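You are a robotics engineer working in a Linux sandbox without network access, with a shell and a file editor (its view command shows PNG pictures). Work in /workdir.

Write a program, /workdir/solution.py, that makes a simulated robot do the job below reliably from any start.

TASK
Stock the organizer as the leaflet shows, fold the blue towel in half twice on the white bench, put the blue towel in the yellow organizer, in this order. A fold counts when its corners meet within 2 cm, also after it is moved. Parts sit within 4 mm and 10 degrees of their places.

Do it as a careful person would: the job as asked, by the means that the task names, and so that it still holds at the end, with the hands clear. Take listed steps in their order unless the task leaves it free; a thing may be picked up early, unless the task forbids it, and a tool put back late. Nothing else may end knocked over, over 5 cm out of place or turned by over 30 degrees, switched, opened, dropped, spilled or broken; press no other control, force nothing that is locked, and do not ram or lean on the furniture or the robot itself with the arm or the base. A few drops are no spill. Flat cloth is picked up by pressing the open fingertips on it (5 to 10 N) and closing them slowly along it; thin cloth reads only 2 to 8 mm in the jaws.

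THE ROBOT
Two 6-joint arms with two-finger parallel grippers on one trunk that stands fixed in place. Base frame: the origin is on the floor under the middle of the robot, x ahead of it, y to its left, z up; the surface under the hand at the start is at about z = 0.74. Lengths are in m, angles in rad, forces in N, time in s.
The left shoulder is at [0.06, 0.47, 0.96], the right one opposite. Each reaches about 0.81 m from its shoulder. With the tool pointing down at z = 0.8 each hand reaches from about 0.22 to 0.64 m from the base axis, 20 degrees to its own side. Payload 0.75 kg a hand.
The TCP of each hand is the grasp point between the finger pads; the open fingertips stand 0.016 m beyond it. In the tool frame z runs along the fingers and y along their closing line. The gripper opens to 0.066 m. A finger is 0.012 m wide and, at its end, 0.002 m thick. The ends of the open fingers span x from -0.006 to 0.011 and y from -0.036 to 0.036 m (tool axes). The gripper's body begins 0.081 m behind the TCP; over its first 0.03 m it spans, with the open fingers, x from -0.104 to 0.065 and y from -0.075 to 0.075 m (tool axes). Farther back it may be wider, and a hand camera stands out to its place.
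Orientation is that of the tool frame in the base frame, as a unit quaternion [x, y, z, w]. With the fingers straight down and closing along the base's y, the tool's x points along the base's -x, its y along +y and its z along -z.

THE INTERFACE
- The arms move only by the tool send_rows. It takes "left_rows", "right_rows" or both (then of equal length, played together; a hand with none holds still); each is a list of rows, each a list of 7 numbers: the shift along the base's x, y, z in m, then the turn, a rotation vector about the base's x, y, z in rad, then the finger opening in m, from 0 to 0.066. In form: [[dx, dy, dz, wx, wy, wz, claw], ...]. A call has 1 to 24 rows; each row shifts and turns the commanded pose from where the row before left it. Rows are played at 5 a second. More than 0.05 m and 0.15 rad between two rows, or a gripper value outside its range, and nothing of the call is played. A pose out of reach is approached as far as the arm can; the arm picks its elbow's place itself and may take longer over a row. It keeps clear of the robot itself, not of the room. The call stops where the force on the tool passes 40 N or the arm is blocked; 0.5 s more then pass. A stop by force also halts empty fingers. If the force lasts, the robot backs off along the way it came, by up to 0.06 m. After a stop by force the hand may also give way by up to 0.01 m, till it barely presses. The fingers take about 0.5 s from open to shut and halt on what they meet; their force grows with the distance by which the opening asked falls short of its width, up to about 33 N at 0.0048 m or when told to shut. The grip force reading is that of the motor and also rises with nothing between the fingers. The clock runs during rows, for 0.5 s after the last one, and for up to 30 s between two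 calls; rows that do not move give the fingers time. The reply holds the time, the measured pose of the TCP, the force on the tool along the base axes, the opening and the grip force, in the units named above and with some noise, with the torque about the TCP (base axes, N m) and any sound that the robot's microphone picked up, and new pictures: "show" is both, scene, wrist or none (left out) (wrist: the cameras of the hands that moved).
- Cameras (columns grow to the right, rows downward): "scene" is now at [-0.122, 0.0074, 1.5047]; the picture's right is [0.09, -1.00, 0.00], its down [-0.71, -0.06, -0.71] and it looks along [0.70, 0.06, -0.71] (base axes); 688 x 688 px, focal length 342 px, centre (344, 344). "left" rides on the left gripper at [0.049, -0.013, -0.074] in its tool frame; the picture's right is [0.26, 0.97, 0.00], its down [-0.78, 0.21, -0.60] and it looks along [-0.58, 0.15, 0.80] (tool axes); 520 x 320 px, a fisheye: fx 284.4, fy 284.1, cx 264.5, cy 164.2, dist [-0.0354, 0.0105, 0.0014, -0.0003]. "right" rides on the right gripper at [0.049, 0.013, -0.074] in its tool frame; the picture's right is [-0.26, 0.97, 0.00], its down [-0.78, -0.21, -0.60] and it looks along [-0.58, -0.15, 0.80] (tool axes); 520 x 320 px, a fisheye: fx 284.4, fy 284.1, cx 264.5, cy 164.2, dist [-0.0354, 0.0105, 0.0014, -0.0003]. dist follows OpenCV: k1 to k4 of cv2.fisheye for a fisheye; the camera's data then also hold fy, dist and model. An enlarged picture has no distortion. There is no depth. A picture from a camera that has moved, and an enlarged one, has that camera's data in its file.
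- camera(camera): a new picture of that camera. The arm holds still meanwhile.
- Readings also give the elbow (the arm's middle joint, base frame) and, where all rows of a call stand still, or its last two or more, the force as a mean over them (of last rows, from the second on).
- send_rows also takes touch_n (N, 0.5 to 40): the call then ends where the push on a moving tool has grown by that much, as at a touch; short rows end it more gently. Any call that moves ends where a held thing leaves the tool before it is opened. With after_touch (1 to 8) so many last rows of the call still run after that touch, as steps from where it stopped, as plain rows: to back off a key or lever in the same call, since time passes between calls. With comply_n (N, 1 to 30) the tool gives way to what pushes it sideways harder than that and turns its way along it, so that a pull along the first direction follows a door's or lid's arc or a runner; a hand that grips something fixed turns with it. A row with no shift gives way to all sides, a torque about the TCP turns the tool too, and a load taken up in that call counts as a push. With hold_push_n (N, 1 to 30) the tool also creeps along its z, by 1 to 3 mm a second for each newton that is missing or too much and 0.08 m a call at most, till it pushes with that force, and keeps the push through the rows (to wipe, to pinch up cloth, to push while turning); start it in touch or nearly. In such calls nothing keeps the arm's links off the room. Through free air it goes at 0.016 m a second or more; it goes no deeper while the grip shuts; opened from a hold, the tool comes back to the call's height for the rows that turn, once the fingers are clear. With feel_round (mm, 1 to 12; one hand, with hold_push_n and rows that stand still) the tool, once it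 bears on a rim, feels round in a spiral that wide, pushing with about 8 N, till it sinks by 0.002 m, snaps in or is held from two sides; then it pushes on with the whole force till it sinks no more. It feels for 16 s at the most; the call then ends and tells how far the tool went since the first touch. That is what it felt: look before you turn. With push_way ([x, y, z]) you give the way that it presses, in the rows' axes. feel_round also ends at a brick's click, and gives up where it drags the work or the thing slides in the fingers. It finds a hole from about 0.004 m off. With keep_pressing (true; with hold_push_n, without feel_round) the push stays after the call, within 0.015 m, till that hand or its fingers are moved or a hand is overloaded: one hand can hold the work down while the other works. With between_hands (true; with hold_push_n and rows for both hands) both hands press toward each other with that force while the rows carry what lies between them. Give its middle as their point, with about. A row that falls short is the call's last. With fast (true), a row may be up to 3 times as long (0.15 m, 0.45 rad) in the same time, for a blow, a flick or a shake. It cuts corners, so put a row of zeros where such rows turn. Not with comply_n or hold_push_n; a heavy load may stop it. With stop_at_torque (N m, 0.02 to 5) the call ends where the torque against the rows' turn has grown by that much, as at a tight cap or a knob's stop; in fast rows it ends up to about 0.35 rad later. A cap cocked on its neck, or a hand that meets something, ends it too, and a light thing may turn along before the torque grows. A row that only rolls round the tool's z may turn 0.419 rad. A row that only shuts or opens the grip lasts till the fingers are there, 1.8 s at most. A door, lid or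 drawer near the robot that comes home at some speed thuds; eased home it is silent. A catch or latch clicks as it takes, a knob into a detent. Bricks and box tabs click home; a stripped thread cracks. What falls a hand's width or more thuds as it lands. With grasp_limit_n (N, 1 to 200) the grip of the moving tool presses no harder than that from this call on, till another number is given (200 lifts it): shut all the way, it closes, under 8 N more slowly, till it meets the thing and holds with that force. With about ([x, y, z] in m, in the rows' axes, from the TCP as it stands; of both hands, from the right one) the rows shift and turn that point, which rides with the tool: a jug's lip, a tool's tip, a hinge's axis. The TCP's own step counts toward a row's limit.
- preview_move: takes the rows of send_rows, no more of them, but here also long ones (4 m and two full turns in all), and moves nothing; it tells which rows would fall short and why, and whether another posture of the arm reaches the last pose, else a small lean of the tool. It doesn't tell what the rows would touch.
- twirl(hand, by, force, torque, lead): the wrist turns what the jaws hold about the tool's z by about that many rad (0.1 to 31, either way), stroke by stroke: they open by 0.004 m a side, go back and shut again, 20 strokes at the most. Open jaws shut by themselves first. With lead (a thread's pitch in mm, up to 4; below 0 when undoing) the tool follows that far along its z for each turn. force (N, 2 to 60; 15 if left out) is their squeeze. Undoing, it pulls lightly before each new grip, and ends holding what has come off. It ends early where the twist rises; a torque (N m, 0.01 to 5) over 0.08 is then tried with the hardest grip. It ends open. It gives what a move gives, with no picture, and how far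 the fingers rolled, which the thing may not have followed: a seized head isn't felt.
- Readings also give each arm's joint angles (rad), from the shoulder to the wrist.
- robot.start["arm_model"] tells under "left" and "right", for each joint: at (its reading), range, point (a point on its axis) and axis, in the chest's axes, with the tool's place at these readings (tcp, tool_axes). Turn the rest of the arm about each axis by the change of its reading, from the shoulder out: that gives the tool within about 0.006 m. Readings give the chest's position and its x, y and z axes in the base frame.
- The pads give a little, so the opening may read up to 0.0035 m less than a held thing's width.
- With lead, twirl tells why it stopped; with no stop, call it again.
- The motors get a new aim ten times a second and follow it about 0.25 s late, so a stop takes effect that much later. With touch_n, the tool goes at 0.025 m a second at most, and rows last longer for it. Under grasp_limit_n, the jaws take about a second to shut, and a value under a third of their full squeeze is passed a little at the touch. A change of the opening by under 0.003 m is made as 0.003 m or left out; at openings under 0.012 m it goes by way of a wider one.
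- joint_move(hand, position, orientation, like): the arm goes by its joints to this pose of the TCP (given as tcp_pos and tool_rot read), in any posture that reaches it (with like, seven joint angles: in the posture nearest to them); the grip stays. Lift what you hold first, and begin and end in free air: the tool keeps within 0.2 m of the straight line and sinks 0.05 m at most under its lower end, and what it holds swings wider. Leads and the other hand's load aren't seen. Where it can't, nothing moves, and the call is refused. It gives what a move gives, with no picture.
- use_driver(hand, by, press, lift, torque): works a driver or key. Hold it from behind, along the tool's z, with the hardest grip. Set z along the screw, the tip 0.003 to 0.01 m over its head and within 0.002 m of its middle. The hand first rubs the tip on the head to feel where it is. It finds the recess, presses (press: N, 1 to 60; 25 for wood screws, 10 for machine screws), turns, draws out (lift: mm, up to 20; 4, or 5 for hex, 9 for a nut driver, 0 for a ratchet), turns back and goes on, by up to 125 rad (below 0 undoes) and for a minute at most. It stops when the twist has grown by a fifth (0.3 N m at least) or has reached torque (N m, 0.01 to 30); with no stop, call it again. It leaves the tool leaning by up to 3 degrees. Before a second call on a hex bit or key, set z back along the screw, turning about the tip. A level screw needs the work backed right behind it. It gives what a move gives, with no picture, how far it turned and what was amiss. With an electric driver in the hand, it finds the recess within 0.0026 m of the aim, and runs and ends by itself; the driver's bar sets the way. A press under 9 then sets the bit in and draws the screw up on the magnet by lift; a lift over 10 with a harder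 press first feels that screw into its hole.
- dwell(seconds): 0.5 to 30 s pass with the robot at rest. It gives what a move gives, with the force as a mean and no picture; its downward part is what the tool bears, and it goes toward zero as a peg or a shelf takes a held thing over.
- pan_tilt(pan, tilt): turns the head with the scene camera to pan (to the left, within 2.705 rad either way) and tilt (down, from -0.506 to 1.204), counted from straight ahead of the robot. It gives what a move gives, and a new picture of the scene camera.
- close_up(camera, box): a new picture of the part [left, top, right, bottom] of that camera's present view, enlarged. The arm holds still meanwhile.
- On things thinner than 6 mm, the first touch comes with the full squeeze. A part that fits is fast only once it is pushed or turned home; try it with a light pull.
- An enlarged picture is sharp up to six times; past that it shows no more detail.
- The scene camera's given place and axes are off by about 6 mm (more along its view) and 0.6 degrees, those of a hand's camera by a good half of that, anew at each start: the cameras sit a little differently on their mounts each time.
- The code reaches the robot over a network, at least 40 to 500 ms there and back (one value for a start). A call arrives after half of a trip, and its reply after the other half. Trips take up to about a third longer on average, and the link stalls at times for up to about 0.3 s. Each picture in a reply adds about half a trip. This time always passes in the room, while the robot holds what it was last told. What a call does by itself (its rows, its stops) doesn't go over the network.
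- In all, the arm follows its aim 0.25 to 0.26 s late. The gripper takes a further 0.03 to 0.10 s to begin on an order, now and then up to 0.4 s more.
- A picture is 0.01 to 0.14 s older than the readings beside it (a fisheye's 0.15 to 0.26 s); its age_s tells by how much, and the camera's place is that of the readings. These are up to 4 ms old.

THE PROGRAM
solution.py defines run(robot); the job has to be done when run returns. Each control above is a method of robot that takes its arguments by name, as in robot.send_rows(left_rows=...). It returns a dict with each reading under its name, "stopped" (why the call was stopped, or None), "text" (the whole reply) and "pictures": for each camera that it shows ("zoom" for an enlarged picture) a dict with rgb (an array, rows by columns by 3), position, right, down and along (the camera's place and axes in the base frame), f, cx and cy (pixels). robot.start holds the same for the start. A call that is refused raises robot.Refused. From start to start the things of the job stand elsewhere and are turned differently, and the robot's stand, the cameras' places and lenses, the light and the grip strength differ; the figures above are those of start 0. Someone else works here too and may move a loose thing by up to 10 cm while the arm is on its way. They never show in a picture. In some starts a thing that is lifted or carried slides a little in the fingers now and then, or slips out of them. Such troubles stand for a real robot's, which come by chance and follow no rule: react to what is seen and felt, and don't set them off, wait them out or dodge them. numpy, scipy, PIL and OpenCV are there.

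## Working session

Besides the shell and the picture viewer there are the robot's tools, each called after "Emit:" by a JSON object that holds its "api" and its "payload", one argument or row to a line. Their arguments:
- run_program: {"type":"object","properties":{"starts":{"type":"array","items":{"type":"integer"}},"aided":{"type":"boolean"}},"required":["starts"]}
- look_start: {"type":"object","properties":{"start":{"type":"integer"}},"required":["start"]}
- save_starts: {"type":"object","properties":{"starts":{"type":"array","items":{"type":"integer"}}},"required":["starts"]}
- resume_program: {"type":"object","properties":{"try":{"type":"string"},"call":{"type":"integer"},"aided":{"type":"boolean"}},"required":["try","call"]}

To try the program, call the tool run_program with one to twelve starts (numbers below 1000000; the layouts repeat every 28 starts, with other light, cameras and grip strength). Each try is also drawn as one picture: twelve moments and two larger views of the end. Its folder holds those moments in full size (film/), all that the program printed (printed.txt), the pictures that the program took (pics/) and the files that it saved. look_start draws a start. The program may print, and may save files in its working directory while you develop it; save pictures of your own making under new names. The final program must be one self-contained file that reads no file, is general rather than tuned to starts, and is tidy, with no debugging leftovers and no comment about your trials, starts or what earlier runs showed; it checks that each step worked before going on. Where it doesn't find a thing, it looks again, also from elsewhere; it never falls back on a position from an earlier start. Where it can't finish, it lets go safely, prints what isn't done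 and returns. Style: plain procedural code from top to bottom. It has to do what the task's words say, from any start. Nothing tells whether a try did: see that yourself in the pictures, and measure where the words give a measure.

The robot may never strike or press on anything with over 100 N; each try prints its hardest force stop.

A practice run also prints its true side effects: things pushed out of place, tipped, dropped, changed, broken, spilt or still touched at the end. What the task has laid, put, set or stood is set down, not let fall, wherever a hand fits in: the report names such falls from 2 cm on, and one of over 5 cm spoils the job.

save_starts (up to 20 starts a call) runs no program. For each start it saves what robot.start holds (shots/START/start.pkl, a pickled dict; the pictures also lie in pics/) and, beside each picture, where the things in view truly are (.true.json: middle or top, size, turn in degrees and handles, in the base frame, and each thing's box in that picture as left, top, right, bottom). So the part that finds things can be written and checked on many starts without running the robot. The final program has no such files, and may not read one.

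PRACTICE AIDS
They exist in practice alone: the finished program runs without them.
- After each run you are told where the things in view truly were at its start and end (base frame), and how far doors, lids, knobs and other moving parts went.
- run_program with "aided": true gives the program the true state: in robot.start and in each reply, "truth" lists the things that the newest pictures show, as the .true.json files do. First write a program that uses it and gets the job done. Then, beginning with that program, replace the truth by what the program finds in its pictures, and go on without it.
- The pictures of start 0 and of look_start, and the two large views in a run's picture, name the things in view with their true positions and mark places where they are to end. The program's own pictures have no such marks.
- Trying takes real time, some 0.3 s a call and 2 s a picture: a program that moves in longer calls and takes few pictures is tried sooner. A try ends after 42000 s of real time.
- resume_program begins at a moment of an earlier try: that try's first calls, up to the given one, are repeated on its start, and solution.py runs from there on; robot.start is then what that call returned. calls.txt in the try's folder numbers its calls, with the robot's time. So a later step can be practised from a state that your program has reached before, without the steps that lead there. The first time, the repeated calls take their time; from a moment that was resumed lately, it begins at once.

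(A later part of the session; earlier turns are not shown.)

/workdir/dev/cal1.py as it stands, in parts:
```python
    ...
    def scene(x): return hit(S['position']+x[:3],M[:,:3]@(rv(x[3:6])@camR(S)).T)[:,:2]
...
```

```bash
cd /workdir && cut -c1-420 runs/027_start24/log.txt; ls runs/027_start24/pics runs/027_start24/film; python3 - <<'EOF'
import cv2,glob,numpy as np
a=cv2.imread(sorted(glob.glob('/workdir/runs/027_start24/pics/*scene.png'))[-1]); fs=sorted(glob.glob('/workdir/runs/027_start24/film/*')); b=cv2.imread(fs[-1]); b=cv2.resize(b,(688*b.shape[1]//b.shape[0],688))
cv2.imwrite('/workdir/view/a.png',np.hstack([a,b]))
EOF
```

```text
3 TEXT 0 right hand would fall short: row 3, 4, 5, 6 (row 3: the arm would meet the robot's body; short by 0.014 m and 0.175 rad; no clear posture reaches the last pose from here)
3 TEXT 1 right hand would fall short: row 2 (row 2: the arm would meet the robot's body; short by 0.29 m and 0.733 rad; no clear posture reaches the last pose from here)
3 TEXT 2 right hand would fall short: row 2, 3 (row 2: the arm would meet the robot's body; short by 0.096 m and 0.279 rad; no clear posture reaches the last pose from here)
3 right 0.19 -0.02 0+ 1+ 2+ 2+ 1- 2- 1- 2-
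3 right 0.19 0.05 0+ 1+ 2+ 2+ 1+ 2+ 1- 2-
3 right 0.19 0.12 0- 2- 2- 2+ 2- 2+ 2- 2-
3 TEXT 3 right hand would fall short: row 2 (row 2: the arm would meet the robot's body; short by 0.056 m and 0.105 rad; no clear posture reaches the last pose from here; it does with the tool turned by [-0.244, 0.401, 0.227] rad about the base axes)
3 right 0.24 -0.02 2+ 1+ 2+ 2+ 1- 1- 3- 3-
3 TEXT 4 right hand would fall short: row 2 (row 2: the arm can't take that pose from this posture; short by 0.062 m and 0.122 rad; no clear posture reaches the last pose from here; it does with the tool turned by [-0.244, 0.401, 0.227] rad about the base axes)
3 right 0.24 0.05 2+ 1+ 2+ 2+ 1+ 1+ 4- 3-
3 right 0.24 0.12 2- 2- 2- 2+ 2- 1+ 3- 3-
3 TEXT 5 right hand would fall short: row 3 (row 3: joint 6 at its end (1 is at the shoulder); short by 0.086 m and 0.471 rad; another posture of the arm reaches the last pose)
3 TEXT 6 every row is in reach
3 TEXT 7 right hand would fall short: row 2 (row 2: the arm can't take that pose from this posture; short by 0.101 m and 0.262 rad; another posture of the arm reaches the last pose)
3 right 0.34 -0.02 5+ 6+ 5+ 6+ 7- 6- 6- 7-
3 right 0.34 0.05 5- 6+ 5- 6+ 6- 6- 6- 6-
3 TEXT 8 right hand would fall short: row 3 (row 3: joint 2, 6 at its end (1 is at the shoulder); short by 0.019 m and 0.087 rad; no clear posture reaches the last pose from here; it does with the tool turned by [0.401, 0.0, 0.332] rad about the base axes)
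3 TEXT 9 right hand would fall short: row 3 (row 3: joint 2 at its end (1 is at the shoulder); short by 0.024 m and 0.035 rad; no clear posture reaches the last pose from here; it does with the tool turned by [0.192, 0.0, 0.175] rad about the base axes)
3 right 0.34 0.12 8- 9- 6- 6+ 6+ 6+ 6- 6-
3 TEXT 10 left hand would fall short: row 2, 3 (row 2: the arm would meet the robot's body; short by 0.09 m and 0.401 rad; no clear posture reaches the last pose from here)
3 TEXT 11 left hand would fall short: row 2, 3, 4, 5, 6, 7 (row 2: the arm would meet the robot's body; short by 0.014 m and 0.105 rad; no clear posture reaches the last pose from here)
3 TEXT 12 left hand would fall short: row 2 (row 2: the arm would meet the robot's body; short by 0.209 m and 0.384 rad; no clear posture reaches the last pose from here)
3 left 0.19 0.16 10+ 11+ 10- 10- 10- 12- 10- 12-
3 TEXT 13 left hand would fall short: row 3, 4 (row 3: the arm can't take that pose from this posture; short by 0.073 m and 0.454 rad; no clear posture reaches the last pose from here)
3 left 0.19 0.24 10+ 11+ 10- 10- 10- 12- 13- 12-
3 TEXT 14 left hand would fall short: row 3, 4 (row 3: joint 6 at its end (1 is at the shoulder); short by 0.06 m and 0.471 rad; no clear posture reaches the last pose from here)
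3 left 0.19 0.36 10- 11- 10- 10- 10- 12- 14- 12-
3 TEXT 15 left hand would fall short: row 3, 4 (row 3: the arm would meet the robot's body; short by 0.017 m and 0.087 rad; no clear posture reaches the last pose from here; it does with the tool turned by [0.07, 0.454, -0.244] rad about the base axes)
3 TEXT 16 left hand would fall short: row 2 (row 2: the arm would meet the robot's body; short by 0.135 m and 0.244 rad; no clear posture reaches the last pose from here; it does with the tool turned by [-0.279, 0.279, -0.332] rad about the base axes)
3 TEXT 17 left hand would fall short: row 4 (row 4: joint 4 at its end (1 is at the shoulder); short by 0.144 m and 0.663 rad; no clear posture reaches the last pose from here; it does with the tool turned by [0.122, 0.192, -0.122] rad about the base axes)
3 left 0.24 0.16 10+ 12+ 10- 12- 15- 16- 17- 16-
3 TEXT 18 left hand would fall short: row 2 (row 2: the arm can't take that pose from this posture; short by 0.137 m and 0.611 rad; no clear posture reaches the last pose from here)
3 TEXT 19 left hand would fall short: row 3, 4 (row 3: the arm can't take that pose from this posture; short by 0.071 m and 0.436 rad; no clear posture reaches the last pose from here; it does with the tool turned by [0.122, 0.192, -0.122] rad about the base axes)
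3 left 0.24 0.24 10+ 18+ 10- 12- 15- 16- 19- 16-
3 TEXT 20 left hand would fall short: row 3, 4 (row 3: joint 6 at its end (1 is at the shoulder); short by 0.055 m and 0.436 rad; no clear posture reaches the last pose from here; it does with the tool turned by [0.489, 0.192, 0.0] rad about the base axes)
3 left 0.24 0.36 10- 12- 10- 12- 19- 16- 20- 16-
3 TEXT 21 left hand would fall short: row 2 (row 2: joint 6 at its end (1 is at the shoulder); short by 0.137 m and 0.506 rad; another posture of the arm reaches the last pose)
3 TEXT 22 left hand would fall short: row 2 (row 2: the arm can't take that pose from this posture; short by 0.143 m and 0.384 rad; another posture of the arm reaches the last pose)
3 TEXT 23 left hand would fall short: row 3, 4 (row 3: the arm can't take that pose from this posture; short by 0.04 m and 0.227 rad; another posture of the arm reaches the last pose)
3 left 0.34 0.16 6+ 21+ 6- 22- 21- 21- 23- 6-
3 TEXT 24 left hand would fall short: row 3, 4 (row 3: joint 6 at its end (1 is at the shoulder); short by 0.04 m and 0.262 rad; another posture of the arm reaches the last pose)
3 left 0.34 0.24 6- 22- 6- 21- 21- 6- 24- 6-
3 left 0.34 0.36 6- 22- 21- 6- 23- 6- 24- 6-
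3 TEXT 25 left hand would fall short: row 3, 4 (row 3: the arm would meet the robot's body; short by 0.021 m and 0.105 rad; no clear posture reaches the last pose from here; it does with the tool turned by [0.052, 0.454, -0.244] rad about the base axes)
right hand would fall short: row 2, 3, 4 (row 2: the arm would meet the robot's body; short by 0.177 m and 0.436 rad; no clear posture reaches the last pose from here)
3 TEXT 26 left hand would fall short: row 3, 4 (row 3: the arm would meet the robot's body; short by 0.013 m and 0.07 rad; no clear posture reaches the last pose from here; it does with the tool turned by [0.052, 0.454, -0.244] rad about the base axes)
right hand would fall short: row 3, 4 (row 3: the arm would meet the robot's body; short by 0.191 m and 0.593 rad; no clear posture reaches the last pose from here)
3 TEXT 27 left hand would fall short: row 2 (row 2: the arm would meet the robot's body; short by 0.139 m and 0.262 rad; no clear posture reaches the last pose from here; it does with the tool turned by [-0.279, 0.279, -0.332] rad about the base axes)
right hand would fall short: row 2 (row 2: the arm would meet the robot's body; short by 0.177 m and 0.436 rad; no clear posture reaches the last pose from here)
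3 TEXT 28 left hand would fall short: row 2, 3 (row 2: the arm would meet the robot's body; short by 0.14 m and 0.262 rad; no clear posture reaches the last pose from here; it does with the tool turned by [-0.279, 0.279, -0.332] rad about the base axes)
right hand would fall short: row 3 (row 3: the arm would meet the robot's body; short by 0.187 m and 0.593 rad; no clear posture reaches the last pose from here)
3 both 0.24 0.1 [25, 26, 27, 28]
3 both 0.24 0.12 [25, 26, 27, 28]
3 both 0.24 0.14 [25, 26, 27, 28]
3 both 0.4 0.1 [21, 21, 6, 6]
3 both 0.4 0.12 [21, 21, 6, 6]
3 both 0.4 0.14 [21, 21, 6, 6]
runs/027_start24/film:
00_0s.png
01_5s.png
02_10s.png
03_16s.png
04_21s.png
05_26s.png
06_31s.png
07_36s.png
08_42s.png
09_47s.png
10_50s.png
11_50s.png

runs/027_start24/pics:
000_left.json
000_left.png
000_right.json
000_right.png
000_scene.json
000_scene.png
179_scene.json
179_scene.png
```

View /workdir/view/a.png

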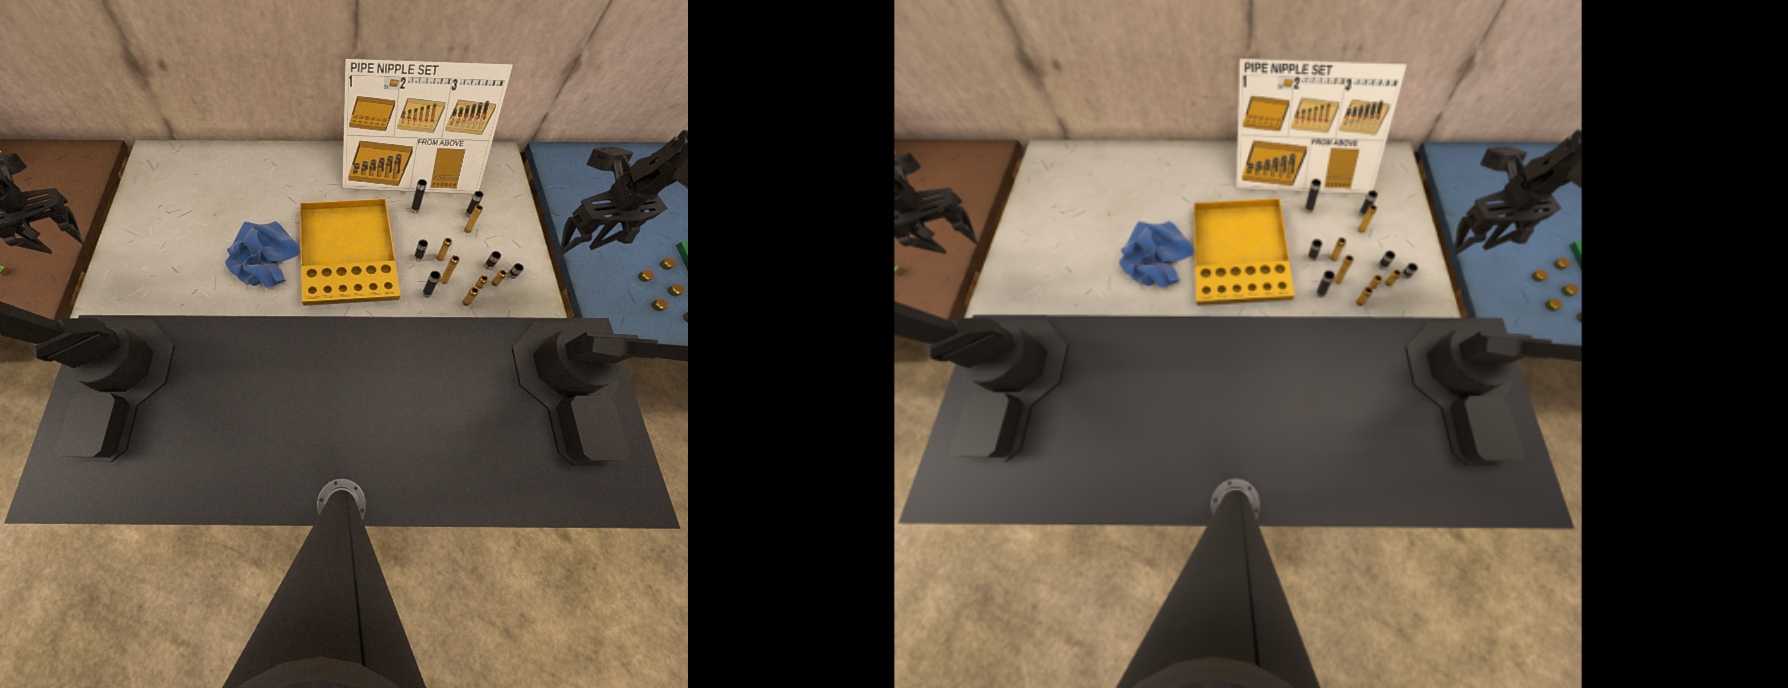

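```bash
cd /workdir; ls; wc -l dev/*.py
```

```text
cache
dev
pics
runs
shots
solution.py
start0
view
    10 dev/an1.py
    37 dev/an2.py
    44 dev/an3.py
    15 dev/an4.py
    28 dev/an5.py
    16 dev/an6.py
    13 dev/an7.py
    28 dev/an8.py
    23 dev/base.py
    10 dev/c1.py
    53 dev/c2.py
    36 dev/c3.py
    36 dev/c4.py
    30 dev/c5.py
    61 dev/cal0.py
    46 dev/cal1.py
   177 dev/cloth.py
    46 dev/copt.py
    13 dev/crop.py
    19 dev/cz.py
    27 dev/e1.py
    45 dev/e10.py
    87 dev/e11.py
    11 dev/e12.py
    32 dev/e13.py
    34 dev/e2.py
    41 dev/e3.py
    12 dev/e4.py
    96 dev/e5.py
    19 dev/e6.py
    45 dev/e7.py
    53 dev/e8.py
    15 dev/e9.py
    86 dev/jit.py
    35 dev/kin0.py
    22 dev/kv.py
    12 dev/lib.py
    47 dev/mock.py
    13 dev/mont.py
    39 dev/motion.py
   482 dev/p1_core.py
   372 dev/p2_see.py
   497 dev/p3_stock.py
   132 dev/p4_slide.py
   568 dev/p5_towel.py
     8 dev/pm.py
    10 dev/s1.py
     9 dev/sc.py
    20 dev/sheet0.py
    10 dev/show.py
    23 dev/t1.py
    26 dev/t12.py
    35 dev/t_push.py
     9 dev/tops.py
    11 dev/tx1.py
    21 dev/tx2.py
    19 dev/tx3.py
     7 dev/v1.py
    16 dev/v10.py
    14 dev/v11.py
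     9 dev/v2.py
    22 dev/v3.py
     7 dev/v4.py
    20 dev/v5.py
    15 dev/v6.py
    21 dev/v7.py
    25 dev/v8.py
    23 dev/v9.py
    13 dev/wv.py
    64 dev/x_dev.py
    31 dev/x_towel.py
  4051 total
```

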